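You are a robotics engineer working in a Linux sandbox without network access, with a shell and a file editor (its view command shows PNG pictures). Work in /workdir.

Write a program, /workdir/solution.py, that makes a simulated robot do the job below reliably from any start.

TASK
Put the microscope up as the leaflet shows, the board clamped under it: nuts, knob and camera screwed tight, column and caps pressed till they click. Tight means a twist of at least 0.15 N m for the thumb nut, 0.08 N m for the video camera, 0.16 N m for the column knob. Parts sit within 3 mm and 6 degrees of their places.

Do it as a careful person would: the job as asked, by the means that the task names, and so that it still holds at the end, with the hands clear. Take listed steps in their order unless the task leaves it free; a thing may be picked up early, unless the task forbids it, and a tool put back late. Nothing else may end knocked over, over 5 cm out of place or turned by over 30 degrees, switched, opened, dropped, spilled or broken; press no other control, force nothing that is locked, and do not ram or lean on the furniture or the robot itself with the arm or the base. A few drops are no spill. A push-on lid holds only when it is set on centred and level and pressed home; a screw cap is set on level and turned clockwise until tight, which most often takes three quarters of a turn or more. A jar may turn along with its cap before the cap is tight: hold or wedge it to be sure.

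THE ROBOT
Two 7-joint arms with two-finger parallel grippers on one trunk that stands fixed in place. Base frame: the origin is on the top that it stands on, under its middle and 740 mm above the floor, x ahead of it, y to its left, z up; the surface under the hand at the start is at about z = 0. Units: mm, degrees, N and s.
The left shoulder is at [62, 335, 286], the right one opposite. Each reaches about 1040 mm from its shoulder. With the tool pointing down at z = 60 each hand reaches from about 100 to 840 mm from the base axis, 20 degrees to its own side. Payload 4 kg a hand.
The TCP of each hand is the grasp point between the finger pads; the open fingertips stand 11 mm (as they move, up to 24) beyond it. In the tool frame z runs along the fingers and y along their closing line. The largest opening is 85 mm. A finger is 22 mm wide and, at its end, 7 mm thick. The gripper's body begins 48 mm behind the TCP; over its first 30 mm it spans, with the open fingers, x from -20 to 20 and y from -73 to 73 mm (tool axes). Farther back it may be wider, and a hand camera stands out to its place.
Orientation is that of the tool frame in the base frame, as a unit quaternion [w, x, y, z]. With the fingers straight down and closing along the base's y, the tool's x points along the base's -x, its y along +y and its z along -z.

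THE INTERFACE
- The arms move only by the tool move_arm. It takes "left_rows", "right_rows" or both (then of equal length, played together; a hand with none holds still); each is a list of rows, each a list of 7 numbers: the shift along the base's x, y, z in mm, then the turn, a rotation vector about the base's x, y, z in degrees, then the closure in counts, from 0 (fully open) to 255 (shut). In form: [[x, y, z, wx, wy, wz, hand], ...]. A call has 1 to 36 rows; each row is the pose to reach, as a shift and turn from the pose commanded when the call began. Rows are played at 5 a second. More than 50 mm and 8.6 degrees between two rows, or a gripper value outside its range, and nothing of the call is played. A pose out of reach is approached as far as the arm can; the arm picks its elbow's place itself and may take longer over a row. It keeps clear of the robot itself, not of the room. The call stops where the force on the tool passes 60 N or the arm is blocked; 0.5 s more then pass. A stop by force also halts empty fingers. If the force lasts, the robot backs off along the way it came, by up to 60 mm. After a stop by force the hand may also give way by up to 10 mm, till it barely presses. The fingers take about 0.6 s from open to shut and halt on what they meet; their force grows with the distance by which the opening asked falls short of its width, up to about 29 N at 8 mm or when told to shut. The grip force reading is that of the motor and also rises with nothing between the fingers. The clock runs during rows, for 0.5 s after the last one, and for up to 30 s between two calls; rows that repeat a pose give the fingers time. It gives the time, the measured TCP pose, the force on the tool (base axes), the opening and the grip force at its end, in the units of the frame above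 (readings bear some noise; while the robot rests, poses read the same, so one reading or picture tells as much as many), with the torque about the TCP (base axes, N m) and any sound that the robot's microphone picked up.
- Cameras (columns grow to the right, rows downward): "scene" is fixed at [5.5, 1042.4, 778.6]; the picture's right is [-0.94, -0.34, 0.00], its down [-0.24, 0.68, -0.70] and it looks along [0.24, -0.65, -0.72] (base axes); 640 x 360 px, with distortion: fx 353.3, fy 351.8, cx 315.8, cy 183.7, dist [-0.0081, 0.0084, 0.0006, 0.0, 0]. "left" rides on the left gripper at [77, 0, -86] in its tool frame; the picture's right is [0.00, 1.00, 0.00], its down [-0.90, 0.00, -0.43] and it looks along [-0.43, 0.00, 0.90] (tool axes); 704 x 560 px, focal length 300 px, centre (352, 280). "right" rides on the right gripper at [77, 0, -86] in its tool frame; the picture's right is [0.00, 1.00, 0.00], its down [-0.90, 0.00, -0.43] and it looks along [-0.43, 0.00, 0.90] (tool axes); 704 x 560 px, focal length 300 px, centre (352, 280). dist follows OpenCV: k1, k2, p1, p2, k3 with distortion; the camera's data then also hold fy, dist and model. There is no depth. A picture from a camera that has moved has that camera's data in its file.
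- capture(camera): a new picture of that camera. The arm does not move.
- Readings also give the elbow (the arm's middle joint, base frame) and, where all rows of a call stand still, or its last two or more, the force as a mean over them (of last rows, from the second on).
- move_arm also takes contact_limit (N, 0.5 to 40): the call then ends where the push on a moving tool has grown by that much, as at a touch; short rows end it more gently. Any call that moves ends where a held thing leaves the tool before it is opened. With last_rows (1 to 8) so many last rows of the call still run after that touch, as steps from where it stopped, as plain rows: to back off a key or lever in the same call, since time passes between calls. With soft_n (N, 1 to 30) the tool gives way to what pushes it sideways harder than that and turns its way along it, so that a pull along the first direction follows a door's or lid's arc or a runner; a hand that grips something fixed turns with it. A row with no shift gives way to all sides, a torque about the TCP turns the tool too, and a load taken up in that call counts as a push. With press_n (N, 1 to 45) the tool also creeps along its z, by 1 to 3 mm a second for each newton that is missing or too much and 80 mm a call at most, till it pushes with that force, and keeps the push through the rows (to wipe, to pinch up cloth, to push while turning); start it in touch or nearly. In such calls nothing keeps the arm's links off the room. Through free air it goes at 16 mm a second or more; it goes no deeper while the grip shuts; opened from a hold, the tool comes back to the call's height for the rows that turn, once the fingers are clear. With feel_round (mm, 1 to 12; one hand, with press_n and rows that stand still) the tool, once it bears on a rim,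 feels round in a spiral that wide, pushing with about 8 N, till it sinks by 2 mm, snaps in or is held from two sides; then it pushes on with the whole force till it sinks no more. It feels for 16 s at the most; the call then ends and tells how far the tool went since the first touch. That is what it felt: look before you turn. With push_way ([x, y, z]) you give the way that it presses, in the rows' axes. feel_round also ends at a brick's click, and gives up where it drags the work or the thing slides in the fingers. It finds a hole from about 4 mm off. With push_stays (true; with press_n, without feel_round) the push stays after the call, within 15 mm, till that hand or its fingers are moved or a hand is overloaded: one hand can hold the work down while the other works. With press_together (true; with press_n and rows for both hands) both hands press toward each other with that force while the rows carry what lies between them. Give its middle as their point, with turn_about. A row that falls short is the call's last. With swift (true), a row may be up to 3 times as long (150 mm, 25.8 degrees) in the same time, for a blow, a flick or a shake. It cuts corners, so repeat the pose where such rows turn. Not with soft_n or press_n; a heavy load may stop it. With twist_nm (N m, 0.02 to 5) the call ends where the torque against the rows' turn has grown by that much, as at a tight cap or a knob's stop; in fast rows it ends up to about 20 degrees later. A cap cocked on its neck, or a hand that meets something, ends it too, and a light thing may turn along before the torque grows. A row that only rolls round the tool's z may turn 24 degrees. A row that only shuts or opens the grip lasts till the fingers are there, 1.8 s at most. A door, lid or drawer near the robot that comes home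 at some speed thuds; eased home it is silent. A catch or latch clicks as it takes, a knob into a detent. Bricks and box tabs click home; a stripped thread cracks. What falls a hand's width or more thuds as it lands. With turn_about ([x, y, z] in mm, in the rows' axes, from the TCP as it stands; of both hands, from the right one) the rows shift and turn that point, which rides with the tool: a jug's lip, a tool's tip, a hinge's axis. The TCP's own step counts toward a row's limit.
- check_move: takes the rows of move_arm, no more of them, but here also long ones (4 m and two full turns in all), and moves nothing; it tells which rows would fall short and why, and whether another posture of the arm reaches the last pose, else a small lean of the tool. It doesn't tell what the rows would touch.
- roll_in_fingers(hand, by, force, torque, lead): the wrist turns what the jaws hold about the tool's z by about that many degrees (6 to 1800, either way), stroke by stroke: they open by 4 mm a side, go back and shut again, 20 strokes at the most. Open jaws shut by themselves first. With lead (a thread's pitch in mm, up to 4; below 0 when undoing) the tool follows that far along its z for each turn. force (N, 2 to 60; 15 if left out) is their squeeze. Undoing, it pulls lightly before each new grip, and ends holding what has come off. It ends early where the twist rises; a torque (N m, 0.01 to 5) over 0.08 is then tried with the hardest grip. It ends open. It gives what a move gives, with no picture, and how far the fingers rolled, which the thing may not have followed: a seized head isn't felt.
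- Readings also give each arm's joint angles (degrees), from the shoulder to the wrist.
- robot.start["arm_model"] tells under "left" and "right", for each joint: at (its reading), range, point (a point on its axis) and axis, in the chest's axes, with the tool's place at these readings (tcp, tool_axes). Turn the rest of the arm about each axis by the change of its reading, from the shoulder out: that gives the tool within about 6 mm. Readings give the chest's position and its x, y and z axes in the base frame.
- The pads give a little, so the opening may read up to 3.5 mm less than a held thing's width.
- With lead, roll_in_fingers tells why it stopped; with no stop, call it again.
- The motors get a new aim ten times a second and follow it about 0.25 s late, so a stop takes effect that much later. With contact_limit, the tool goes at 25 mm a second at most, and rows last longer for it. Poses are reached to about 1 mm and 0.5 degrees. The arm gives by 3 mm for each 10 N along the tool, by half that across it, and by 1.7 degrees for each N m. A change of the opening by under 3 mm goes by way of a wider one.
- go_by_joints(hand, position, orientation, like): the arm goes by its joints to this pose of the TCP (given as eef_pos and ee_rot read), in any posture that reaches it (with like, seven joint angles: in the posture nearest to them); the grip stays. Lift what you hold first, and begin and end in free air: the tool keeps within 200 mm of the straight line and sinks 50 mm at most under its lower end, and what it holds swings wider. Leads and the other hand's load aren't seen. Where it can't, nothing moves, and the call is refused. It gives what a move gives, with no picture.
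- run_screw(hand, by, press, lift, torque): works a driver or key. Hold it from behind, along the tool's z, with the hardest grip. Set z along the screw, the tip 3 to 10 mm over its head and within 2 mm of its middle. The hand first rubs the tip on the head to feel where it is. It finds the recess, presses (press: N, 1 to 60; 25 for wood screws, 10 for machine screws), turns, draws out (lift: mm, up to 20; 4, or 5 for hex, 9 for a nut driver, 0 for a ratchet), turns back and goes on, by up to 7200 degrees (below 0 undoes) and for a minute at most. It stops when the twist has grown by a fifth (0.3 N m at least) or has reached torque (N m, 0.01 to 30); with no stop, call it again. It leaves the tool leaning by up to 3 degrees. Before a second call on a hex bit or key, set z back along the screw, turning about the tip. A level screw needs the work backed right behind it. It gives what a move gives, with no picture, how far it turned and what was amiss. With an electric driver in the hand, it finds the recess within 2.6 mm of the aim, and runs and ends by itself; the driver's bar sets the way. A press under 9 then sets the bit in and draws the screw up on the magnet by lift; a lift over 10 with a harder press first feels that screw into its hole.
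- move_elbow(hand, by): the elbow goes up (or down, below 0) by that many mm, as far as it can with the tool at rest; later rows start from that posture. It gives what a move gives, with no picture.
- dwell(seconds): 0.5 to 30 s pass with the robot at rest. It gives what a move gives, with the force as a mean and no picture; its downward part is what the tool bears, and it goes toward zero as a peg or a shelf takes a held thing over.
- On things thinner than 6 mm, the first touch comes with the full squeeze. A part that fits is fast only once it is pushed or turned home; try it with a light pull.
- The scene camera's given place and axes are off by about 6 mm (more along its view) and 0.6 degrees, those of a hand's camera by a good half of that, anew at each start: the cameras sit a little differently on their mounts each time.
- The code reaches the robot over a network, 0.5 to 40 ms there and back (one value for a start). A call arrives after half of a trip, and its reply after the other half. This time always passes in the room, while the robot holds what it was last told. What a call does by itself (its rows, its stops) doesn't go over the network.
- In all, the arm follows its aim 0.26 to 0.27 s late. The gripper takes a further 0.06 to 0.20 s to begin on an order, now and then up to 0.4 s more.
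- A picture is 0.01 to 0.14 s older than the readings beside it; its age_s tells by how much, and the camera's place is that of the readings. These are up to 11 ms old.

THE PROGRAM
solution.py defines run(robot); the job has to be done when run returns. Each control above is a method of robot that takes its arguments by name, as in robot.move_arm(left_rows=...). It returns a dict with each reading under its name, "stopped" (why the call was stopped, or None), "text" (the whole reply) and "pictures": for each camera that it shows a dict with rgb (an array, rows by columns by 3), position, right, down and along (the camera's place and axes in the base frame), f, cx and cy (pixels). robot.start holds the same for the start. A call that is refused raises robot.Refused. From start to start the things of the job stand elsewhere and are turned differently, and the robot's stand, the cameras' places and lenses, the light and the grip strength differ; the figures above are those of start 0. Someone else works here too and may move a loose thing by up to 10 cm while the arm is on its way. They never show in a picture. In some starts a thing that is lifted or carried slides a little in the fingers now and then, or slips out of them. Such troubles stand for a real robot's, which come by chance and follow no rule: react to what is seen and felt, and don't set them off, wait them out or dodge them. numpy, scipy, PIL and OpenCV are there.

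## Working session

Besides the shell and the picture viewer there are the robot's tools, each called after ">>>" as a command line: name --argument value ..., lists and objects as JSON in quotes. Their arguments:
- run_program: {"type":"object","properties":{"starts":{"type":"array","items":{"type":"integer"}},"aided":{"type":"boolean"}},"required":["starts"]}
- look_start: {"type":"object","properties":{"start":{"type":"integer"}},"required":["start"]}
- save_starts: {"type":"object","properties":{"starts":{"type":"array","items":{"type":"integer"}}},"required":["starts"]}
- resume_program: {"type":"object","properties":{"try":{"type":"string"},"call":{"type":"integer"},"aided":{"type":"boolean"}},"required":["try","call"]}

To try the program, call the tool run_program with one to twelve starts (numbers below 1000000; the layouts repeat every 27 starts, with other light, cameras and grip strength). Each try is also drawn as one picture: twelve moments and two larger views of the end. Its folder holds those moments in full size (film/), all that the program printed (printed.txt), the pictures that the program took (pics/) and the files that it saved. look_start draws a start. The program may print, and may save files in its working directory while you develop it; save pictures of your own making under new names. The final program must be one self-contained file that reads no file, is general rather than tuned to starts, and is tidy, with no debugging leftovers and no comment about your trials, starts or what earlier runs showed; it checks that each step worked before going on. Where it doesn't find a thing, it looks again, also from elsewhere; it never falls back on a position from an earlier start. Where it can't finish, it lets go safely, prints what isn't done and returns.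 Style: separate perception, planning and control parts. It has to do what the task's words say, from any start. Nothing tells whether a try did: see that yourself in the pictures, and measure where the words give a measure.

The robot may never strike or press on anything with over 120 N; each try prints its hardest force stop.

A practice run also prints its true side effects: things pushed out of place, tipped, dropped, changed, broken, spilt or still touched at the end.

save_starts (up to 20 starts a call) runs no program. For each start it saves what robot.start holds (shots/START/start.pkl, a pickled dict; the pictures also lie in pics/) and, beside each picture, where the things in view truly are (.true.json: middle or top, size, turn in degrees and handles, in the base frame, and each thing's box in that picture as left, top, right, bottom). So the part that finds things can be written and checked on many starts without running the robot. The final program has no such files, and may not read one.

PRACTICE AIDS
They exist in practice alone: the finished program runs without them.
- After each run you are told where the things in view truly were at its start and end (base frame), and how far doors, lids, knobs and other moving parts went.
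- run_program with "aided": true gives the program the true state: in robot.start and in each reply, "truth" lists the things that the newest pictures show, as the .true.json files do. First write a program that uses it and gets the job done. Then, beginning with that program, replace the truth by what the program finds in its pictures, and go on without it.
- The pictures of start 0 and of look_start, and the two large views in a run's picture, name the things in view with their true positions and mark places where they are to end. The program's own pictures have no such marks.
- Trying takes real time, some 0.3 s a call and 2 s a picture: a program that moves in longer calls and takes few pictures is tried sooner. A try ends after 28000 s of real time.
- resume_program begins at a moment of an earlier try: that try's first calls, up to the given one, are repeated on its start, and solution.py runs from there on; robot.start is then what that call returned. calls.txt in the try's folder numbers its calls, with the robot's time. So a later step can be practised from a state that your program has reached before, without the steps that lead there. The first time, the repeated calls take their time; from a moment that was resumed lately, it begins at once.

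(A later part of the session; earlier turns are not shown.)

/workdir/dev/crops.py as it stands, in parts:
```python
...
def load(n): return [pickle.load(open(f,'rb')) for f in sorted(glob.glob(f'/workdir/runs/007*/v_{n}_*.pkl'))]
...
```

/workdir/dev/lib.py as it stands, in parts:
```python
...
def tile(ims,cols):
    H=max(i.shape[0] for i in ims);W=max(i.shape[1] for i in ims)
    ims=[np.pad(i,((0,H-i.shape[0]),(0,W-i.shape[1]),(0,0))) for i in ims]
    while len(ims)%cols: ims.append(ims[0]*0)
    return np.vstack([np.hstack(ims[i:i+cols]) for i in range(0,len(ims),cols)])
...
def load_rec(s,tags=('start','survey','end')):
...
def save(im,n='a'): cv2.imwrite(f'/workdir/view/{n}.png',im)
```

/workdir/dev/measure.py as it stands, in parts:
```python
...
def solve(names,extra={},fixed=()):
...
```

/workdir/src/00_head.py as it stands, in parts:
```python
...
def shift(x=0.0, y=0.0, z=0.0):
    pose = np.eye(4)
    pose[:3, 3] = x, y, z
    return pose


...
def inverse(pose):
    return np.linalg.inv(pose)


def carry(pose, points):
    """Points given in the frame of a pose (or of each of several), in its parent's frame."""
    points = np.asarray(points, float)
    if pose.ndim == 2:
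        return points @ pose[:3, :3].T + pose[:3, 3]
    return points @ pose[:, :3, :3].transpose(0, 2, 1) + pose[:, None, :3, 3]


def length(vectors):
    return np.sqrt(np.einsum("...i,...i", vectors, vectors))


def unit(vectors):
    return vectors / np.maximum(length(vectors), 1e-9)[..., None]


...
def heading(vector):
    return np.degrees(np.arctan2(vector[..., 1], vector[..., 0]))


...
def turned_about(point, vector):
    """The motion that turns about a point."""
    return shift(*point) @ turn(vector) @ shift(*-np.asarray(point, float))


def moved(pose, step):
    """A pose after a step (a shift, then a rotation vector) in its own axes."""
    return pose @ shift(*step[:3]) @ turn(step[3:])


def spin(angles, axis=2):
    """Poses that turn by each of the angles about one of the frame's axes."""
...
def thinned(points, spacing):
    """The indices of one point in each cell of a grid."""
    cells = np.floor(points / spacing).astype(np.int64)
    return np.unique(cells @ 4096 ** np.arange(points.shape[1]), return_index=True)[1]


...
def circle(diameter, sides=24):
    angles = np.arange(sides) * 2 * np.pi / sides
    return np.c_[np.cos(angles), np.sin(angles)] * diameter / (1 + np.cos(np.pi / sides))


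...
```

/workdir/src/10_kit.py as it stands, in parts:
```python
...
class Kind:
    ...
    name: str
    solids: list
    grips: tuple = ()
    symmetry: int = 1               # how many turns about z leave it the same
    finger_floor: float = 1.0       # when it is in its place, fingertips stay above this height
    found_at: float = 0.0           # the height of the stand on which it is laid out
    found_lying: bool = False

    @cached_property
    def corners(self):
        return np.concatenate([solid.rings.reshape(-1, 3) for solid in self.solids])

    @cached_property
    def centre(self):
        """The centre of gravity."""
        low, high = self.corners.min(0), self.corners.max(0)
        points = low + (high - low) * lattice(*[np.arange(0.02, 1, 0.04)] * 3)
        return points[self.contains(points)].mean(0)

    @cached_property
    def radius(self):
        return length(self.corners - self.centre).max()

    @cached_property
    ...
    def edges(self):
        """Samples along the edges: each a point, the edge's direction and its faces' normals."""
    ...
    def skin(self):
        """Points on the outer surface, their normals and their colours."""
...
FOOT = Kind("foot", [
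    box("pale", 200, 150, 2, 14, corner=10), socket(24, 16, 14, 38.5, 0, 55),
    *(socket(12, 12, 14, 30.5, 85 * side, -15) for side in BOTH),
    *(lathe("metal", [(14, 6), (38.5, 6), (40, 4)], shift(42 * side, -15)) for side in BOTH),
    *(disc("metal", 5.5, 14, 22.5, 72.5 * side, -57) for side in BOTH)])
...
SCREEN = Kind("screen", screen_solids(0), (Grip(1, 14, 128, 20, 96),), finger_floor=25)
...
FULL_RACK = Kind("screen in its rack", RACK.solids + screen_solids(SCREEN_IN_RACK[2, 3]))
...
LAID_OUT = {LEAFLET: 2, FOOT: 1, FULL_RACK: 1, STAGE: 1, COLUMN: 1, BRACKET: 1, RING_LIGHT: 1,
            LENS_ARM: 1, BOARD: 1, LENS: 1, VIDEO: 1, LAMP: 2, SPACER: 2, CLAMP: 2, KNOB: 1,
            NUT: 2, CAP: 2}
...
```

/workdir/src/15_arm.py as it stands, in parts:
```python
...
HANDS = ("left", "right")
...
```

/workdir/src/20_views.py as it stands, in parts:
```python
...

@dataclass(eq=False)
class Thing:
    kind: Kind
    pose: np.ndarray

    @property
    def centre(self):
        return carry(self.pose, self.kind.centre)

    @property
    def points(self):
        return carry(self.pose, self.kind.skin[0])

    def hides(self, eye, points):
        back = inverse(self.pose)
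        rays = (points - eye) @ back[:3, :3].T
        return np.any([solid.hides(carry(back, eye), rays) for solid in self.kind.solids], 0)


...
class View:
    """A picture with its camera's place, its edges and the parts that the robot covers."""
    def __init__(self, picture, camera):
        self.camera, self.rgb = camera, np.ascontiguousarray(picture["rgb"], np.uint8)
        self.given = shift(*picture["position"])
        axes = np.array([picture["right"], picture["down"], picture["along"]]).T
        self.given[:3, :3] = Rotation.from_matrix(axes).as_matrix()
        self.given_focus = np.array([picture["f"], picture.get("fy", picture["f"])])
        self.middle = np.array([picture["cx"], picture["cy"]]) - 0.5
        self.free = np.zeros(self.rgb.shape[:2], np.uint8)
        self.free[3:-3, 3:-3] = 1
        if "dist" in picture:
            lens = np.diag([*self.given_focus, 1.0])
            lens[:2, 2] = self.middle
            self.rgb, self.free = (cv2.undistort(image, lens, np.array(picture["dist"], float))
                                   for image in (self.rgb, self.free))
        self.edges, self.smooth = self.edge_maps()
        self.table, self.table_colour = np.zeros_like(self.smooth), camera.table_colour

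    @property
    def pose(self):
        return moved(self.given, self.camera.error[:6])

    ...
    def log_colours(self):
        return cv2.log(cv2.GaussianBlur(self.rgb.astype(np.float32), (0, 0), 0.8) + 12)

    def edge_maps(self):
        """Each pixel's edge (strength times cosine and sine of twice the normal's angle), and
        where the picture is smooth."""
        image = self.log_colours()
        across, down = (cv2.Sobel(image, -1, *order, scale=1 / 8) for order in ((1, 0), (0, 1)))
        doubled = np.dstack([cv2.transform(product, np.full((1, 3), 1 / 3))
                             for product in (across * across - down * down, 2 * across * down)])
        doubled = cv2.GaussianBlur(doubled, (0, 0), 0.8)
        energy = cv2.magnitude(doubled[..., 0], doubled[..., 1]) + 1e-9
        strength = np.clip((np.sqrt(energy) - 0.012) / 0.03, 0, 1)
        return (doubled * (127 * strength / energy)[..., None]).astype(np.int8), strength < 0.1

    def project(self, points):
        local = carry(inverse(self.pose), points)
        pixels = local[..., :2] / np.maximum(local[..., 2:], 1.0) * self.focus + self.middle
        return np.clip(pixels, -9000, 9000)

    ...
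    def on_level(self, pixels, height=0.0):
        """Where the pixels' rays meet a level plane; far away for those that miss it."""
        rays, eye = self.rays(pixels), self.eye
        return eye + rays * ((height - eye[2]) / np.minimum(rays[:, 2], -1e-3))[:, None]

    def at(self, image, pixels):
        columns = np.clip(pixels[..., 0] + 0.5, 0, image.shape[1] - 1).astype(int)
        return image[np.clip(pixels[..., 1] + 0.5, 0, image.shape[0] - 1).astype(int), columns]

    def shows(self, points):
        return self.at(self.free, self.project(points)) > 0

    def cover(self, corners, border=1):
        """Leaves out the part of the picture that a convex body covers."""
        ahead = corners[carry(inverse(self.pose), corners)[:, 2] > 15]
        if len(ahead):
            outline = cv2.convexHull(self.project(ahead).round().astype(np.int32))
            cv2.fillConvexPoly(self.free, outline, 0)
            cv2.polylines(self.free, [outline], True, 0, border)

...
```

```bash
cd /workdir && cat > src/23_fit.py <<'EOF'


# How far a guess may be off: shifts along a frame's axes, then turns about them.
ON_TABLE = np.array([20.0, 20.0, 0.05, 0.05, 0.05, 20.0])
LEANING = np.array([20.0, 20.0, 1.0, 4.0, 4.0, 20.0])
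CAMERA_SPREAD = np.array([4.0, 4.0, 5.0, 0.4, 0.4, 0.4, 0.7])


def in_sight(points, view, screens):
    """Which points the view shows, with neither the robot nor one of the screens before them."""
    seen, eye = view.shows(points), view.eye
    for screen in screens:
        rays, way = unit(points[seen] - eye), screen.centre - eye
        if (way @ way - (rays @ way) ** 2 < screen.kind.radius ** 2).any():
            seen[seen] = ~screen.hides(eye, points[seen])
    return seen


def outline(things, view, screens=(), spacing=2.5):
    """Points on the things' edges that the view shows, and the edges' directions there."""
    points, ways = [], []
    for thing in things:
        point, way, first, second = thing.kind.edges.transpose(1, 0, 2)
        rays = point - carry(inverse(thing.pose), view.eye)
        one, other = np.sum(rays * first, 1) < 0, np.sum(rays * second, 1) < 0
        drawn = (one != other) | (one & other & (np.sum(first * second, 1) < 0.8))
        points.append(carry(thing.pose, point[drawn]))
        ways.append(way[drawn] @ thing.pose[:3, :3].T)
    points, ways = np.concatenate(points), np.concatenate(ways)
    kept = np.flatnonzero(in_sight(points, view, [*things, *screens]))
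    kept = kept[thinned(view.project(points[kept]), spacing)]
    return points[kept], ways[kept]


def edge_offsets(things, view, reach, screens):
    """Seeks the picture's edge within so many pixels of each point of the outline.

    Gives the points, the pixels that each crosses its edge by for a mm's shift along each axis,
    how many pixels it should cross, and a weight."""
    points, ways = outline(things, view, screens)
    if not len(points):
        return points, points, np.zeros(0), np.zeros(0)
    pixels = view.project(points)
    along = unit(view.project(points + 0.1 * ways) - pixels)
    across, steps = along[:, ::-1] * (1, -1), np.arange(-reach - 1, reach + 1.1, 0.5)
    lines = pixels[:, None] + steps[:, None] * across[:, None]
    profiles = np.sqrt(np.mean([cv2.remap(view.rgb, np.float32(lines + k * along[:, None]), None,
                                          cv2.INTER_LINEAR) for k in (-1, 0, 1)], 0, np.float32) + 4)
    slopes = cv2.GaussianBlur(length(profiles[:, 2:] - profiles[:, :-2]), (5, 1), 1)
    before, middle, after, steps = slopes[:, :-2], slopes[:, 1:-1], slopes[:, 2:], steps[2:-2]
    peaks = (middle > before) & (middle >= after)
    best = np.arange(len(points)), (peaks * middle * np.exp(-1.5 * (steps / reach) ** 2)).argmax(1)
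    before, middle, after = before[best], middle[best], after[best]
    finer = np.clip(0.25 * (before - after) / np.minimum(before - 2 * middle + after, -1e-6), -1, 1)
    rates = np.sum((view.project(points[:, None] + 0.1 * np.eye(3)) - pixels[:, None])
                   * across[:, None], 2) / 0.1
    return points, rates, steps[best[1]] + finer, peaks[best] * np.minimum(middle / 0.6, 1) ** 2


def motion_rates(points, rates, frame):
    """How many pixels the points cross their edges by for each unit of a step in a frame."""
    turning = np.radians(np.cross(points - frame[:3, 3], rates))
    return np.c_[rates @ frame[:3, :3], turning @ frame[:3, :3]]


def robust_step(rows, offsets, weights, gone, spread, reach):
    """The step that best explains the offsets; stray ones count for little."""
    stiffness, trust = 3.0 / spread ** 2, weights
    for _ in range(5):
        step = np.linalg.solve(rows.T @ (rows * trust[:, None]) + np.diag(stiffness),
                               rows.T @ (trust * offsets) - stiffness * gone)
        trust = weights / (1 + ((offsets - rows @ step) * 3.5 / reach) ** 2) ** 2
    return step


def fit(things, views, spread, reaches, frame=None, screens=()):
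    """Moves the things as one body until their edges lie on those of the pictures."""
    frame = shift(*things[0].centre) if frame is None else frame
    guesses, gone = [thing.pose for thing in things], np.zeros(6)
    for reach in reaches:
        found = [edge_offsets(things, view, reach, screens) for view in views]
        points, rates, offsets, weights = (np.concatenate(part) for part in zip(*found))
        rows = motion_rates(points, rates, frame @ shift(*gone[:3]))
        gone += robust_step(rows, offsets, weights, gone, spread, reach)
        for thing, guess in zip(things, guesses):
            thing.pose = moved(frame, gone) @ inverse(frame) @ guess


def calibrate(camera, views, things):
    """Finds how a camera sits on its mount, from things on the table that its views show."""
    things = [Thing(thing.kind, thing.pose) for thing in things]
    spread = np.concatenate([CAMERA_SPREAD] + [ON_TABLE] * len(things))
    for reach in (9, 6, 4, 3, 2, 2):
        found = []
        for (k, thing), view in itertools.product(enumerate(things), views):
            if view.shows(thing.centre):
                points, rates, offsets, weights = edge_offsets([thing], view, reach, ())
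                rows, axis = np.zeros((len(points), len(spread))), view.pose[:3, 2]
                rows[:, :6] = -motion_rates(points, rates, view.pose)
                rows[:, 6] = -(rates @ axis) * ((points - view.eye) @ axis) / 100
                rows[:, 7 + 6 * k:13 + 6 * k] = motion_rates(points, rates, shift(*thing.centre))
                found.append((rows, offsets, weights))
        gone = np.r_[camera.error, np.zeros(6 * len(things))]
        step = robust_step(*(np.concatenate(part) for part in zip(*found)), gone, spread, reach)
        camera.error = camera.error + step[:7]
        for thing, own in zip(things, step[7:].reshape(-1, 6)):
            thing.pose = shift(*own[:3]) @ turned_about(thing.centre, own[3:]) @ thing.pose
    camera.calibrated = True
    return things
EOF
cat >> dev/lib.py <<'EOF'
KN={'microscope foot':FOOT,'small screen':FULL_RACK,**{k.name:k for k in LAID_OUT}}
def true_things(s):
    out={}
    for f in glob.glob(f'/workdir/shots/{s%27}/pics/*.true.json'):
        d=json.load(open(f))
        for t in (d['things'] if 'things' in d else d['truth']):
            if t['name'] in KN: out[t['name'],tuple(t['centre'])]=t
    return [truth_thing(t) for t in out.values()]
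def truth_thing(t):
    k=KN[t['name']];c=(SCREEN if k is FULL_RACK else k).corners;m=(c.min(0)+c.max(0))/2
    return Thing(k,shift(*t['centre'][:2],k.found_at)@spin(t['yaw'])@shift(-m[0],-m[1]))
def draw(v,things,im=None,col=(0,255,0)):
    im=v.rgb[:,:,::-1].copy() if im is None else im
    for t in things:
        for q in v.project(outline([t],v,(),2)[0]): im[int(q[1]+.5),int(q[0]+.5)]=col
    return im
def crop(v,t,size=200,things=None,label='',r=None):
    c=v.project(t.centre);r=r or max(20,1.5*t.kind.radius*300/max(50,carry(inverse(v.pose),t.centre)[2]));k=size/2/r
    M=np.array([[k,0,size/2-k*c[0]],[0,k,size/2-k*c[1]]]);im=cv2.warpAffine(v.rgb[:,:,::-1].copy(),M,(size,size),flags=cv2.INTER_CUBIC)
    im=(255*(im/255.)**.7).astype(np.uint8)
    for u in ([t] if things is None else things):
        for q in v.project(outline([u],v,(),3/k)[0])@M[:,:2].T+M[:,2]: cv2.circle(im,(int(q[0]+.5),int(q[1]+.5)),0,(0,255,0),-1)
    cv2.putText(im,label,(2,12),0,.4,(0,255,255),1);return im
EOF
python - <<'EOF'
import json
d=json.load(open('/workdir/shots/7/pics/000_scene.true.json'));print(d.keys());k=list(d)[0];print(str(d)[:500])
EOF
```

```text
dict_keys(['time_s', 'things'])
{'time_s': 0.0, 'things': [{'name': 'microscope foot', 'centre': [217.0, 94.0, 20.0], 'size': [200.0, 150.0, 40.0], 'yaw': 90.0, 'tilt': 0, 'foot_top_z': [0.0, 40.0], 'box': [299, 174, 396, 253]}, {'name': 'stage plate', 'centre': [220.0, 302.0, 6.0], 'size': [116.0, 54.0, 12.0], 'yaw': 11.0, 'tilt': 0, 'foot_top_z': [0.0, 12.0], 'box': [242, 208, 282, 261]}, {'name': 'logic board', 'centre': [265.0, 413.0, 15.0], 'size': [52.0, 28.0, 5.0], 'yaw': -60.0, 'tilt': 0, 'foot_top_z': [12.0, 17.0], 'b
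```

```bash
cd /workdir && cat > dev/cal0.py <<'EOF'
exec(open('/workdir/dev/lib.py').read())
out={}
for s in (1,2,3,4,5,6,7,8,9,10,11,12,13,24):
    V,c=load_rec(s,('survey',));T=[t for t in true_things(s) if not t.kind.found_lying and t.kind is not FULL_RACK]
    for h in HANDS:
        vs=[v for v in V if v.name==h];t0=time.time()
        seen=[t for t in T if sum(v.shows(t.centre) for v in vs)>1]
        if not seen: continue
        F=calibrate(c[h],vs,seen);dt=time.time()-t0
        d=np.array([f.centre-t.centre for f,t in zip(F,seen)])
        print(s,h[0],len(vs),len(seen),c[h].error,'d',np.median(d,0)[:2],np.median(np.abs(d-np.median(d,0)),0)[:2],'%.1fs'%dt)
        out[s,h]=(c[h].error,[(f.kind.name,f.pose) for f in F])
pickle.dump(out,open('/workdir/dev/cal0.pkl','wb'))
EOF
python dev/cal0.py
```

```text
1 l 15 13 [-0.74  2.57 -3.73  0.46 -0.08 -0.01 -0.24] d [0.42 0.6 ] [0.46 0.33] 0.8s
1 r 10 2 [-0.34 -1.29 -5.32  0.11  0.05  0.05  0.02] d [3.22 8.01] [0.42 0.2 ] 0.0s
2 l 8 13 [-0.28  0.32 -4.48  0.04  0.04  0.73  0.06] d [0.75 0.11] [0.35 0.26] 0.6s
2 r 15 14 [-3.33 -0.4  -0.53  0.16 -0.14  0.37  0.03] d [0.82 0.11] [0.34 0.28] 0.8s
3 l 8 12 [ 0.76 -1.89 -1.13  0.2  -0.28 -0.08  0.  ] d [ 1.07 -0.82] [0.28 0.47] 0.6s
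3 r 11 13 [ 2.3   3.17 -6.38  0.02  0.18 -0.05 -0.01] d [1.61 0.62] [0.25 0.28] 0.8s
4 l 15 13 [-0.58 -3.4  -0.11 -0.08 -0.3   0.36  0.12] d [-0.03  0.87] [0.39 0.21] 0.9s
4 r 15 8 [-1.53  4.59 -2.23 -0.12 -0.05  0.33  0.22] d [-0.28  2.  ] [0.38 0.3 ] 0.5s
5 l 12 13 [ 1.68 -1.38  1.08 -0.29  0.22  0.01 -0.05] d [0.63 0.93] [0.19 0.31] 0.7s
5 r 15 11 [-2.36  5.59 -2.77 -0.16  0.02 -0.06 -0.05] d [0.9  0.87] [0.26 0.55] 0.6s
6 l 10 12 [-2.07  1.46 -5.23  0.08  0.37 -0.04 -0.17] d [-0.32 -0.52] [0.37 0.31] 0.6s
6 r 15 13 [-3.06  2.42 -4.5  -0.14 -0.12  0.03 -0.4 ] d [-0.85 -0.06] [0.21 0.32] 0.9s
7 l 12 13 [ 1.39 -0.34  0.44 -0.07  0.05  0.25  0.11] d [-0.34  1.09] [0.29 0.24] 0.7s
7 r 15 12 [ 2.05  2.62 -6.4   0.14  0.52 -0.17 -0.37] d [0.42 1.52] [0.28 0.33] 0.6s
8 l 11 12 [-1.5  -1.12 -3.56  0.4   0.05 -0.52  0.07] d [ 0.18 -0.54] [0.36 0.24] 0.6s
8 r 15 13 [ 2.02  0.74 -0.56 -0.21  0.2  -0.6   0.46] d [-0.41  0.13] [0.27 0.08] 0.7s
9 l 7 12 [0.29 0.46 0.33 0.14 0.06 0.01 0.11] d [-0.21  1.  ] [0.28 0.18] 0.5s
9 r 11 13 [-1.71  4.1   2.2  -0.06  0.35 -0.19 -0.12] d [0.48 1.15] [0.21 0.13] 0.8s
10 l 10 13 [ 1.94 -0.14 -8.12 -0.45  0.    0.08  0.04] d [-0.92 -0.18] [0.87 0.37] 0.7s
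10 r 15 13 [-2.2   2.7  -2.86  0.28  0.   -0.1   0.12] d [-0.36  1.48] [0.43 0.44] 0.7s
11 l 10 12 [ 0.85 -1.02 -3.72  0.21 -0.17 -0.22  0.08] d [-0.96  0.81] [0.07 0.3 ] 0.6s
11 r 15 13 [ 3.63  0.97  0.31 -0.04  0.04 -0.05  0.08] d [-1.74  1.32] [0.18 0.2 ] 0.7s
12 l 12 13 [-1.58 -0.7   2.23  0.37 -0.05 -0.14  0.19] d [1.27 0.32] [0.36 0.31] 0.8s
12 r 15 12 [ 3.06  1.73 -2.5  -0.21  0.01  0.16  0.26] d [2.32 0.01] [0.32 0.3 ] 0.6s
13 l 10 13 [-0.18  3.05 -1.1  -0.14 -0.2   0.21 -0.27] d [-0.22  0.22] [0.25 0.06] 0.7s
13 r 14 13 [ 3.79 -1.22  0.41 -0.13  0.06  0.15  0.2 ] d [-0.9   0.74] [0.44 0.18] 0.8s
24 l 15 13 [ 0.38  0.26 -1.24  0.28 -0.15  0.1  -0.1 ] d [ 0.08 -0.01] [0.48 0.18] 0.8s
24 r 15 5 [ 0.42  1.21 -4.77  0.45  0.24 -0.15  0.08] d [ 0.39 -0.01] [0.07 0.31] 0.3s
```

```bash
cd /workdir && ls runs/007_start7/v_* | tr '\n' ' '; cat > /tmp/t.py <<'EOF'
exec(open('/workdir/dev/lib.py').read())
V,c=load_rec(7,('survey',));T=[t for t in true_things(7) if not t.kind.found_lying and t.kind is not FULL_RACK]
C=[]
for f in sorted(glob.glob('runs/007_start7/v_*')):
    p=pickle.load(open(f,'rb'));v=View(p,c[p['hand']]);v.name=p['hand'];v.free[320:]=0;C.append(v)
for h in HANDS:
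  for name,vs in (('survey',V),('close',C),('both',V+C),('two',V+[v for v in C if v.name==h][:2])):
    vs=[v for v in vs if v.name==h]
    if not vs: continue
    c[h].error=np.zeros(7) if name=='survey' else e0.copy()
    seen=[t for t in T if sum(v.shows(t.centre) for v in vs)>1]
    F=calibrate(c[h],vs,seen);F=calibrate(c[h],vs,F);print(h,name,len(vs),c[h].error)
    if name=='survey': e0=c[h].error
EOF
python /tmp/t.py
```

```text
runs/007_start7/v_board_006.pkl runs/007_start7/v_board_007.pkl runs/007_start7/v_board_008.pkl runs/007_start7/v_board_009.pkl runs/007_start7/v_board_010.pkl runs/007_start7/v_board_011.pkl runs/007_start7/v_board_012.pkl runs/007_start7/v_stage_001.pkl runs/007_start7/v_stage_002.pkl runs/007_start7/v_stage_003.pkl runs/007_start7/v_stage_004.pkl runs/007_start7/v_stage_005.pkl left survey 12 [ 1.39 -0.3   0.48 -0.06  0.05  0.25  0.11]
left close 12 [ 0.96  0.28  0.9  -0.02  0.14  0.3  -0.07]
left both 24 [ 1.07  0.37  0.95  0.05  0.09  0.29 -0.03]
left two 14 [ 1.15  0.01  1.14 -0.01  0.07  0.26 -0.07]
right survey 15 [ 2.02  2.58 -6.44  0.14  0.52 -0.16 -0.36]
right both 15 [ 2.    2.55 -6.45  0.13  0.52 -0.16 -0.36]
right two 15 [ 2.    2.55 -6.45  0.13  0.52 -0.16 -0.36]
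```

```bash
cd /workdir && cat > dev/col0.py <<'EOF'
exec(open('/workdir/dev/lib.py').read())
cal=pickle.load(open('/workdir/dev/cal0.pkl','rb'));D={};ims=[]
for s in (1,2,3,4,5,6,7,8,9,10,11,12,13,24):
    V,c=load_rec(s,('survey',))
    for h in HANDS:
        if (s,h)==(1,'right'): continue
        c[h].error=cal[s,h][0];T=[Thing(KN[n],p) for n,p in cal[s,h][1]]
        for v in [v for v in V if v.name==h]:
            L=v.log_colours()-v.table_colour
            for t in T:
                if not v.shows(t.centre): continue
                p,n,col=t.kind.skin;P=carry(t.pose,p);ok=(np.sum(unit(v.eye-P)*(n@t.pose[:3,:3].T),1)>.4)
                ok[ok]=in_sight(P[ok],v,T)
                x=v.at(L,v.project(P[ok]))
                for k in set(col[ok]):
                    for up in (0,1): D.setdefault((k,t.kind.name,up),[]).append(x[(col[ok]==k)&((n[ok,2]>.5)==up)])
                if np.random.rand()<.022: ims.append(crop(v,t,130,label=f'{s}'))
for k in sorted(D):
    x=np.concatenate(D[k])
    if len(x)<50: continue
    b=x.mean(1);rg=x[:,0]-x[:,1];bg=x[:,2]-x[:,1]
    print('%-6s %-16s %d'%k,'bri',np.percentile(b,(5,50,95)),'r-g',np.percentile(rg,(5,50,95)),'b-g',np.percentile(bg,(5,50,95)))
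save(tile(ims[:48],12))
EOF
python dev/col0.py
```

```text
blue   stage plate      0 bri [-0.83 -0.43 -0.1 ] r-g [-0.51 -0.32 -0.03] b-g [0.05 0.27 0.35]
blue   stage plate      1 bri [-0.41 -0.17  0.04] r-g [-0.5  -0.41 -0.21] b-g [0.2  0.29 0.32]
brass  thumb nut        0 bri [-1.   -0.66 -0.21] r-g [0.03 0.18 0.3 ] b-g [-0.94 -0.44 -0.04]
brass  thumb nut        1 bri [-0.89 -0.31  0.24] r-g [0.1  0.31 0.36] b-g [-1.06 -0.88 -0.29]
dark   dimmer cap       0 bri [-1.47 -1.12 -0.28] r-g [-0.02  0.02  0.27] b-g [-0.15 -0.01  0.02]
dark   dimmer cap       1 bri [-1.11 -0.45 -0.07] r-g [0.08 0.31 0.54] b-g [-0.48 -0.18 -0.03]
dark   lens arm         0 bri [-1.5  -1.13 -0.34] r-g [-0.01  0.04  0.1 ] b-g [-0.08 -0.02  0.01]
dark   lens arm         1 bri [-0.99 -0.63 -0.22] r-g [0.03 0.09 0.12] b-g [-0.1  -0.07 -0.02]
dark   zoom lens        0 bri [-1.38 -1.07 -0.38] r-g [-0.    0.04  0.09] b-g [-0.08 -0.03  0.01]
dark   zoom lens        1 bri [-0.97 -0.62 -0.1 ] r-g [0.03 0.09 0.12] b-g [-0.11 -0.08 -0.02]
glass  zoom lens        1 bri [-1.12 -0.63  0.43] r-g [0.02 0.08 0.12] b-g [-0.09 -0.    0.18]
green  logic board      0 bri [-0.73 -0.41  0.07] r-g [-0.4  -0.07  0.08] b-g [-0.38 -0.26 -0.18]
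green  logic board      1 bri [-0.55 -0.27  0.1 ] r-g [-0.56 -0.26 -0.01] b-g [-0.44 -0.34 -0.19]
grey   screen bracket   0 bri [-1.04 -0.68 -0.21] r-g [0.   0.04 0.08] b-g [-0.07 -0.03  0.01]
grey   screen bracket   1 bri [-0.44 -0.06  0.16] r-g [0.06 0.09 0.1 ] b-g [-0.09 -0.07 -0.05]
metal  foot             0 bri [-0.24  0.15  0.54] r-g [0.07 0.11 0.13] b-g [-0.15 -0.11 -0.06]
metal  foot             1 bri [-0.08  0.2   0.45] r-g [0.07 0.11 0.13] b-g [-0.14 -0.12 -0.07]
metal  logic board      0 bri [-0.42 -0.12  0.23] r-g [-0.36 -0.1   0.02] b-g [-0.34 -0.24 -0.14]
metal  logic board      1 bri [-0.42  0.03  0.54] r-g [-0.28  0.04  0.11] b-g [-0.33 -0.15 -0.07]
metal  zoom lens        0 bri [-0.83 -0.23  0.31] r-g [0.04 0.1  0.12] b-g [-0.11 -0.08 -0.02]
metal  zoom lens        1 bri [-0.4   0.13  0.54] r-g [0.04 0.09 0.12] b-g [-0.11 -0.07 -0.01]
orange dimmer cap       0 bri [-0.88 -0.57 -0.23] r-g [0.34 0.49 0.57] b-g [-0.55 -0.39 -0.23]
orange dimmer cap       1 bri [-0.32 -0.13  0.09] r-g [0.46 0.61 0.69] b-g [-0.99 -0.68 -0.44]
pale   foot             0 bri [-0.5  -0.12  0.31] r-g [0.02 0.11 0.13] b-g [-0.16 -0.12 -0.02]
pale   foot             1 bri [0.05 0.34 0.54] r-g [0.06 0.11 0.13] b-g [-0.14 -0.13 -0.09]
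pale   ring light       0 bri [-0.52 -0.18  0.29] r-g [0.02 0.08 0.12] b-g [-0.14 -0.09 -0.02]
pale   ring light       1 bri [0.02 0.32 0.53] r-g [0.02 0.11 0.18] b-g [-0.31 -0.13 -0.06]
red    board clamp      0 bri [-1.32 -0.7  -0.13] r-g [0.05 0.54 1.22] b-g [-0.14 -0.02  0.02]
red    board clamp      1 bri [-1.07 -0.54 -0.08] r-g [0.31 1.07 1.28] b-g [-0.18 -0.11 -0.01]
red    column spacer    0 bri [-1.44 -1.02 -0.32] r-g [0.1  0.96 1.21] b-g [-0.12 -0.04  0.01]
red    column spacer    1 bri [-1.06 -0.58 -0.08] r-g [0.34 1.07 1.24] b-g [-0.17 -0.11 -0.01]
```

View /workdir/view/a.png

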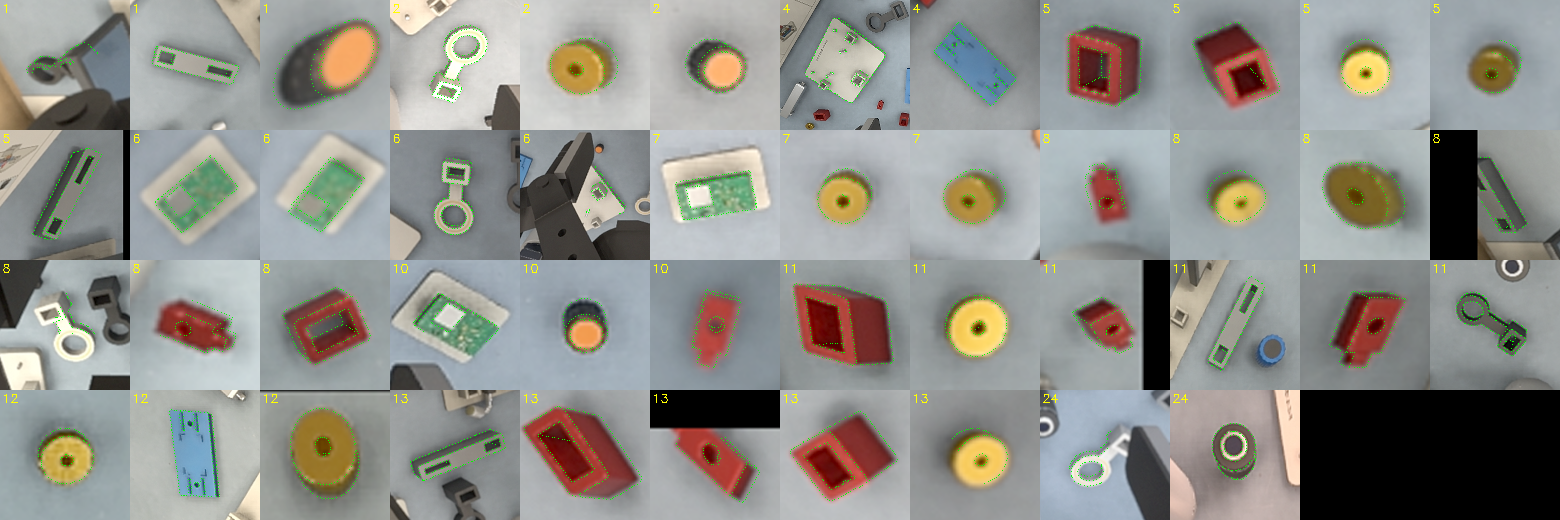

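```bash
cd /workdir && python - <<'EOF'
s=open('src/23_fit.py').read()
a=s.index('def in_sight(');b=s.index('def edge_offsets(')
s=s[:a]+'''def unhidden(points, eye, screens):
    """Which points have none of the screening things between them and the eye."""
    seen = np.ones(len(points), bool)
    for screen in screens:
        rays, way = unit(points[seen] - eye), screen.centre - eye
        if (way @ way - (rays @ way) ** 2 < screen.kind.radius ** 2).any():
            seen[seen] = ~screen.hides(eye, points[seen])
    return seen


def drawn_edges(thing, eye):
    """The samples, in the thing's frame, of the edges that a drawing from the eye would have."""
    points, _, first, second = thing.kind.edges.transpose(1, 0, 2)
    rays = points - carry(inverse(thing.pose), eye)
    one, other = np.sum(rays * first, 1) < 0, np.sum(rays * second, 1) < 0
    return thing.kind.edges[(one != other) | (one & other & (np.sum(first * second, 1) < 0.8))]


def outline(things, view, screens=(), spacing=2.5):
    """Points on the things' edges that the view shows, and the edges' directions there."""
    edges = [(thing.pose, drawn_edges(thing, view.eye)) for thing in things]
    points = np.concatenate([carry(pose, own[:, 0]) for pose, own in edges])
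    ways = np.concatenate([own[:, 1] @ pose[:3, :3].T for pose, own in edges])
    kept = np.flatnonzero(view.shows(points))
    kept = kept[unhidden(points[kept], view.eye, [*things, *screens])]
    kept = kept[thinned(view.project(points[kept]), spacing)]
    return points[kept], ways[kept]


'''+s[b:]
open('src/23_fit.py','w').write(s)
s=open('src/20_views.py').read()
s=s.replace('''    @property
    def pose(self):
        return moved(self.given, self.camera.error[:6])

    @property
    def eye(self):
        return self.pose[:3, 3]

    @property
    def focus(self):
        return self.given_focus * (1 + self.camera.error[6] / 100)
''','''    def apply_calibration(self):
        self.pose = moved(self.given, self.camera.error[:6])
        self.eye, self.back = self.pose[:3, 3], inverse(self.pose)
        self.focus = self.given_focus * (1 + self.camera.error[6] / 100)
''').replace("carry(inverse(self.pose), points)\n        pixels","carry(self.back, points)\n        pixels").replace("corners[carry(inverse(self.pose), corners)","corners[carry(self.back, corners)")
s=s.replace("camera.table_colour\n\n    def apply","camera.table_colour\n        self.apply_calibration()\n\n    def apply")
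s=s.replace('''    def shows(self, points):''','''    def colours_at(self, pixels):
        """Brightness, redness and blueness in each row, as logarithms of ratios to the table's."""
        return (np.log(self.at(self.rgb, pixels) + np.float32(12)) - self.table_colour) @ COLOUR_AXES

    def shows(self, points):''')
s=s.replace('''@dataclass(eq=False)
class Thing:''','''COLOUR_AXES = np.array([(1 / 3, 1 / 3, 1 / 3), (1, -1, 0), (0, -1, 1)]).T
# The least and the most brightness, redness and blueness of each colour, against the table's.
COLOURS = {
    "pale": ((-0.6, 0.04, -0.35), (1.2, 0.22, -0.04)),
    "paper": ((-1.6, 0.03, -0.35), (1.2, 0.25, -0.04)),
    "metal": ((-1.0, 0.02, -0.2), (1.4, 0.17, 0.01)),
    "grey": ((-1.2, 0.02, -0.11), (0.25, 0.14, 0.02)),
    "dark": ((-2.5, -0.07, -0.16), (-0.35, 0.17, 0.07)),
    "glass": ((-1.8, -0.4, -0.12), (0.6, 0.15, 0.5)),
    "blue": ((-1.6, -0.9, 0.15), (0.4, -0.17, 0.7)),
    "green": ((-1.0, -0.8, -0.55), (0.3, 0.0, -0.17)),
    "red": ((-1.9, 0.4, -0.24), (0.3, 1.6, 0.1)),
    "brass": ((-1.3, 0.05, -1.3), (0.7, 0.42, -0.33)),
    "orange": ((-0.8, 0.4, -1.3), (0.5, 0.9, -0.33)),
}


def has_colour(colours, bounds):
    return ((colours > bounds[..., 0, :]) & (colours < bounds[..., 1, :])).all(-1)


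@dataclass(eq=False)
class Thing:''')
open('src/20_views.py','w').write(s)
s=open('src/23_fit.py').read()
s=s.replace('''        camera.error = camera.error + step[:7]
''','''        camera.error = camera.error + step[:7]
        for view in views:
            view.apply_calibration()
''')
open('src/23_fit.py','w').write(s)
EOF
cat > src/25_find.py <<'EOF'


def some_of(indices, count):
    return indices[np.linspace(0, len(indices) - 1, min(count, len(indices))).astype(int)]


class Pattern:
    """What is seen of a thing from one place: points on its edges and faces, in its own frame."""

    def __init__(self, thing, eye, count, screens=()):
        edges = drawn_edges(thing, eye)
        edges = edges[some_of(np.arange(len(edges)), 2 * count)]
        own = np.flatnonzero(unhidden(carry(thing.pose, edges[:, 0]), eye, [thing]))
        bare = own[unhidden(carry(thing.pose, edges[own, 0]), eye, screens)]
        self.edges, self.share = edges[some_of(bare, count)], len(bare) / max(len(own), 1)
        points, normals, colours = thing.kind.skin
        facing = np.sum(unit(carry(inverse(thing.pose), eye) - points) * normals, 1)
        inner = np.flatnonzero((facing > 0.3) & thing.kind.off_edges)
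        inner = some_of(inner, 2 * count)
        inner = some_of(inner[unhidden(carry(thing.pose, points[inner]), eye, [thing, *screens])], count)
        self.spots = points[inner]
        self.bounds = np.array([COLOURS[colour] for colour in colours[inner]]).reshape(-1, 2, 3)

    def match(self, poses, view):
        """For each pose, how well the view agrees (0 to 1) and what share of the thing it shows."""
        pixels = view.project(carry(poses, self.edges[:, 0]))
        along = unit(view.project(carry(poses, self.edges[:, 0] + self.edges[:, 1])) - pixels)
        found, shown = view.at(view.edges, pixels) / 127, view.at(view.free, pixels)
        alike = (found[..., 0] * (along[..., 1] ** 2 - along[..., 0] ** 2)
                 - found[..., 1] * 2 * along[..., 0] * along[..., 1])
        edges = np.sum(shown * np.clip(alike, 0, 1) ** 2, -1) / (shown.sum(-1) + 1)
        pixels = view.project(carry(poses, self.spots))
        right = has_colour(view.colours_at(pixels), self.bounds) & ~view.at(view.table, pixels)
        free = view.at(view.free, pixels)
        colours = np.sum(free * right, -1) / (free.sum(-1) + 0.5)
        return edges * colours, self.share * shown.sum(-1) / max(len(self.edges), 1)

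    def merit(self, poses, view):
        agreement, share = self.match(poses, view)
        return agreement * np.minimum(share / 0.7, 1.0)


def edge_pixels(view):
    """Pixels on the ridges of edges, each twice: with either normal and the colour on that side."""
    rows, columns = np.nonzero(view.ridges & (view.free > 0))
    pixels, found = np.c_[columns, rows], view.edges[rows, columns].astype(float)
    normals = spin(heading(found) / 2)[:, :2, 0]
    pixels, normals = np.vstack([pixels, pixels]), np.vstack([normals, -normals])
    return pixels, normals, view.colours_at(pixels + 2.2 * normals)


def anchors(thing, count):
    """Places round a resting thing's outline from above: a point, the way inward and the colour."""
    eye = thing.centre + 1e5 * Z
    points, ways, first, second = (thing.kind.edges @ thing.pose[:3, :3].T).transpose(1, 0, 2)
    points = points + thing.pose[:3, 3]
    rim = np.flatnonzero(((first[:, 2] > 0.05) != (second[:, 2] > 0.05)) & (np.abs(ways[:, 2]) < 0.2))
    rim = rim[unhidden(points[rim], eye, [thing])]
    inward = unit(np.cross(ways[rim], Z))
    inward *= -np.sign(np.sum(inward * (first + second)[rim], 1))[:, None]
    outer = unhidden((points[rim] - 2 * inward) * (1, 1, 0), eye, [thing])
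    chosen = some_of(np.flatnonzero(outer)[np.argsort(heading(points[rim][outer] - thing.centre))],
                     count + 1)[:count]
    nearest = cKDTree(thing.points).query(points[rim][chosen] + 2 * inward[chosen])[1]
    return list(zip(points[rim][chosen], inward[chosen], thing.kind.skin[2][nearest]))


def apart(poses, merits, centre, spacing, count):
    """The indices of the best poses that put a point of the thing at different places."""
    places, left, chosen = carry(poses, [centre])[:, 0], merits.copy(), []
    while len(chosen) < count and left.max(initial=0) > 0:
        chosen.append(left.argmax())
        left[length(places - places[chosen[-1]]) < spacing] = 0
    return chosen


def guesses_in(view, ridge, resting, marks, pattern):
    """Poses, with their merits, in which a view may show a thing that rests in the given way."""
    pixels, normals, colours = ridge
    poses = []
    for point, inward, colour in marks:
        kept = has_colour(colours, np.array(COLOURS[colour]))
        places = view.on_level(pixels[kept], point[2])
        along = view.on_level(pixels[kept] + normals[kept, ::-1] * (1, -1), point[2]) - places
        turned = spin(heading(along) - 90 - heading(inward))
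        turned[:, :3, 3] = places
        poses.append(turned[length(places - view.eye) < 2 * view.eye[2]] @ shift(*-point) @ resting.pose)
    poses = np.concatenate(poses)
    for spots in (slice(0, None, 9), slice(4, None, 5)):
        pixels = view.project(carry(poses, pattern.spots[spots]))
        right = has_colour(view.colours_at(pixels), pattern.bounds[spots]) & ~view.at(view.table, pixels)
        free = view.at(view.free, pixels)
        poses = poses[np.sum(right * free, 1) > 0.6 * free.sum(1)]
    return poses, pattern.merit(poses, view)


def agreement(thing, views, screens=()):
    """How well the better half of the views that show a thing agree with it; None without any."""
    marks = []
    for view in views:
        if view.shows(thing.points[::7]).mean() > 0.3:
            mark, share = Pattern(thing, view.eye, 80, screens).match(thing.pose, view)
            if share > 0.35:
                marks.append(mark)
    marks = np.sort(marks)
    return marks[(len(marks) - 1) // 2:].mean() if len(marks) else None


def candidates(kind, rests, views, count):
    """Things of a kind that the views may show, fitted to all of them."""
    found = []
    for rest in rests:
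        resting = Thing(kind, rest)
        marks, pattern = anchors(resting, 8), Pattern(resting, resting.centre + 1e5 * Z, 36)
        for view in views:
            poses, merits = guesses_in(view, view.ridge, resting, marks, pattern)
            found += [(merits[k], poses[k], view) for k in apart(poses, merits, kind.centre, 15, 3)]
    return found
EOF
python - <<'EOF'
s=open('/workdir/src/10_kit.py').read()
s=s.replace('''    @cached_property
    def rests(self):''','''    @cached_property
    def off_edges(self):
        """Which points of the skin lie far enough from the sharp edges to show their colour."""
        sharp = np.sum(self.edges[:, 2] * self.edges[:, 3], 1) < 0.8
        return cKDTree(self.edges[sharp, 0]).query(self.skin[0])[0] > max(1.5, self.radius / 40)

    @cached_property
    def rests(self):''')
open('/workdir/src/10_kit.py','w').write(s)
s=open('/workdir/src/20_views.py').read()
s=s.replace("self.edges, self.smooth = self.edge_maps()","self.edges, self.ridges, self.smooth = self.edge_maps()")
s=s.replace('''        return (doubled * (127 * strength / energy)[..., None]).astype(np.int8), strength < 0.1
''','''        crest = np.where(doubled[..., 0] > 0, cv2.dilate(energy, np.ones((1, 3))),
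                         cv2.dilate(energy, np.ones((3, 1))))
        return ((doubled * (127 * strength / energy)[..., None]).astype(np.int8),
                (energy >= crest) & (strength > 0.5), strength < 0.1)
''')
open('/workdir/src/20_views.py','w').write(s)
EOF
cat > dev/det0.py <<'EOF'
exec(open('/workdir/dev/lib.py').read())
cal=pickle.load(open('/workdir/dev/cal0.pkl','rb'));ims=[]
s=int(sys.argv[1]);V,c=load_rec(s,('survey',))
for h in HANDS: c[h].error=cal[s,h][0]
for v in V: v.apply_calibration();v.ridge=edge_pixels(v)
print([len(v.ridge[0]) for v in V])
for k in LAID_OUT:
    t=time.time();F=candidates(k,k.usual_rests,V,0);dt=time.time()-t
    m=np.array([f[0] for f in F]);I=apart(np.array([f[1] for f in F]),m,k.centre,20,6)
    print(k.name,len(F),m[I],'%.1f'%dt)
    ims+=[crop(F[i][2],Thing(k,F[i][1]),110,label='%.2f'%m[i]) for i in I]+[np.zeros((110,110,3),np.uint8)]*(6-len(I))
save(tile(ims,12))
EOF
python dev/det0.py 4
```

```text
[15070, 16572, 20958, 19626, 13498, 8332, 10532, 14396, 19932, 25756, 34640, 35092, 27378, 21862, 16658, 13622, 17114, 16666, 18768, 10940, 14330, 14282, 18352, 22214, 31120, 35668, 35014, 29482, 23140, 17012]
leaflet 90 [0.76 0.73 0.63 0.63 0.63 0.6 ] 9.3
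foot 90 [0.74 0.48 0.46 0.45 0.43 0.43] 9.0
screen in its rack 90 [0.73 0.53 0.53 0.53 0.52 0.51] 9.2
stage plate 47 [0.76 0.34 0.23 0.14 0.14 0.11] 0.3
column 90 [0.79 0.72 0.68 0.65 0.64 0.63] 14.1
screen bracket 89 [0.77 0.53 0.46 0.43 0.39 0.38] 1.0
ring light 90 [0.7  0.48 0.47 0.47 0.44 0.43] 13.1
lens arm 89 [0.66 0.44 0.42 0.42 0.41 0.4 ] 1.6
logic board 14 [0.73 0.1 ] 0.8
zoom lens 87 [0.91 0.75 0.75 0.74 0.73 0.73] 2.3
video camera 42 [0.92 0.21 0.2  0.18 0.17 0.17] 0.3
side lamp 180 [0.57 0.56 0.56 0.55 0.55 0.54] 8.0
column spacer 71 [0.74 0.65 0.64 0.62 0.6  0.57] 0.5
board clamp 82 [0.65 0.59 0.59 0.57 0.56 0.55] 0.7
column knob 90 [0.87 0.84 0.83 0.81 0.68 0.67] 3.0
thumb nut 79 [0.84 0.81 0.31 0.29 0.28 0.28] 2.6
dimmer cap 41 [0.92 0.91 0.85 0.7  0.48 0.46] 0.6
```

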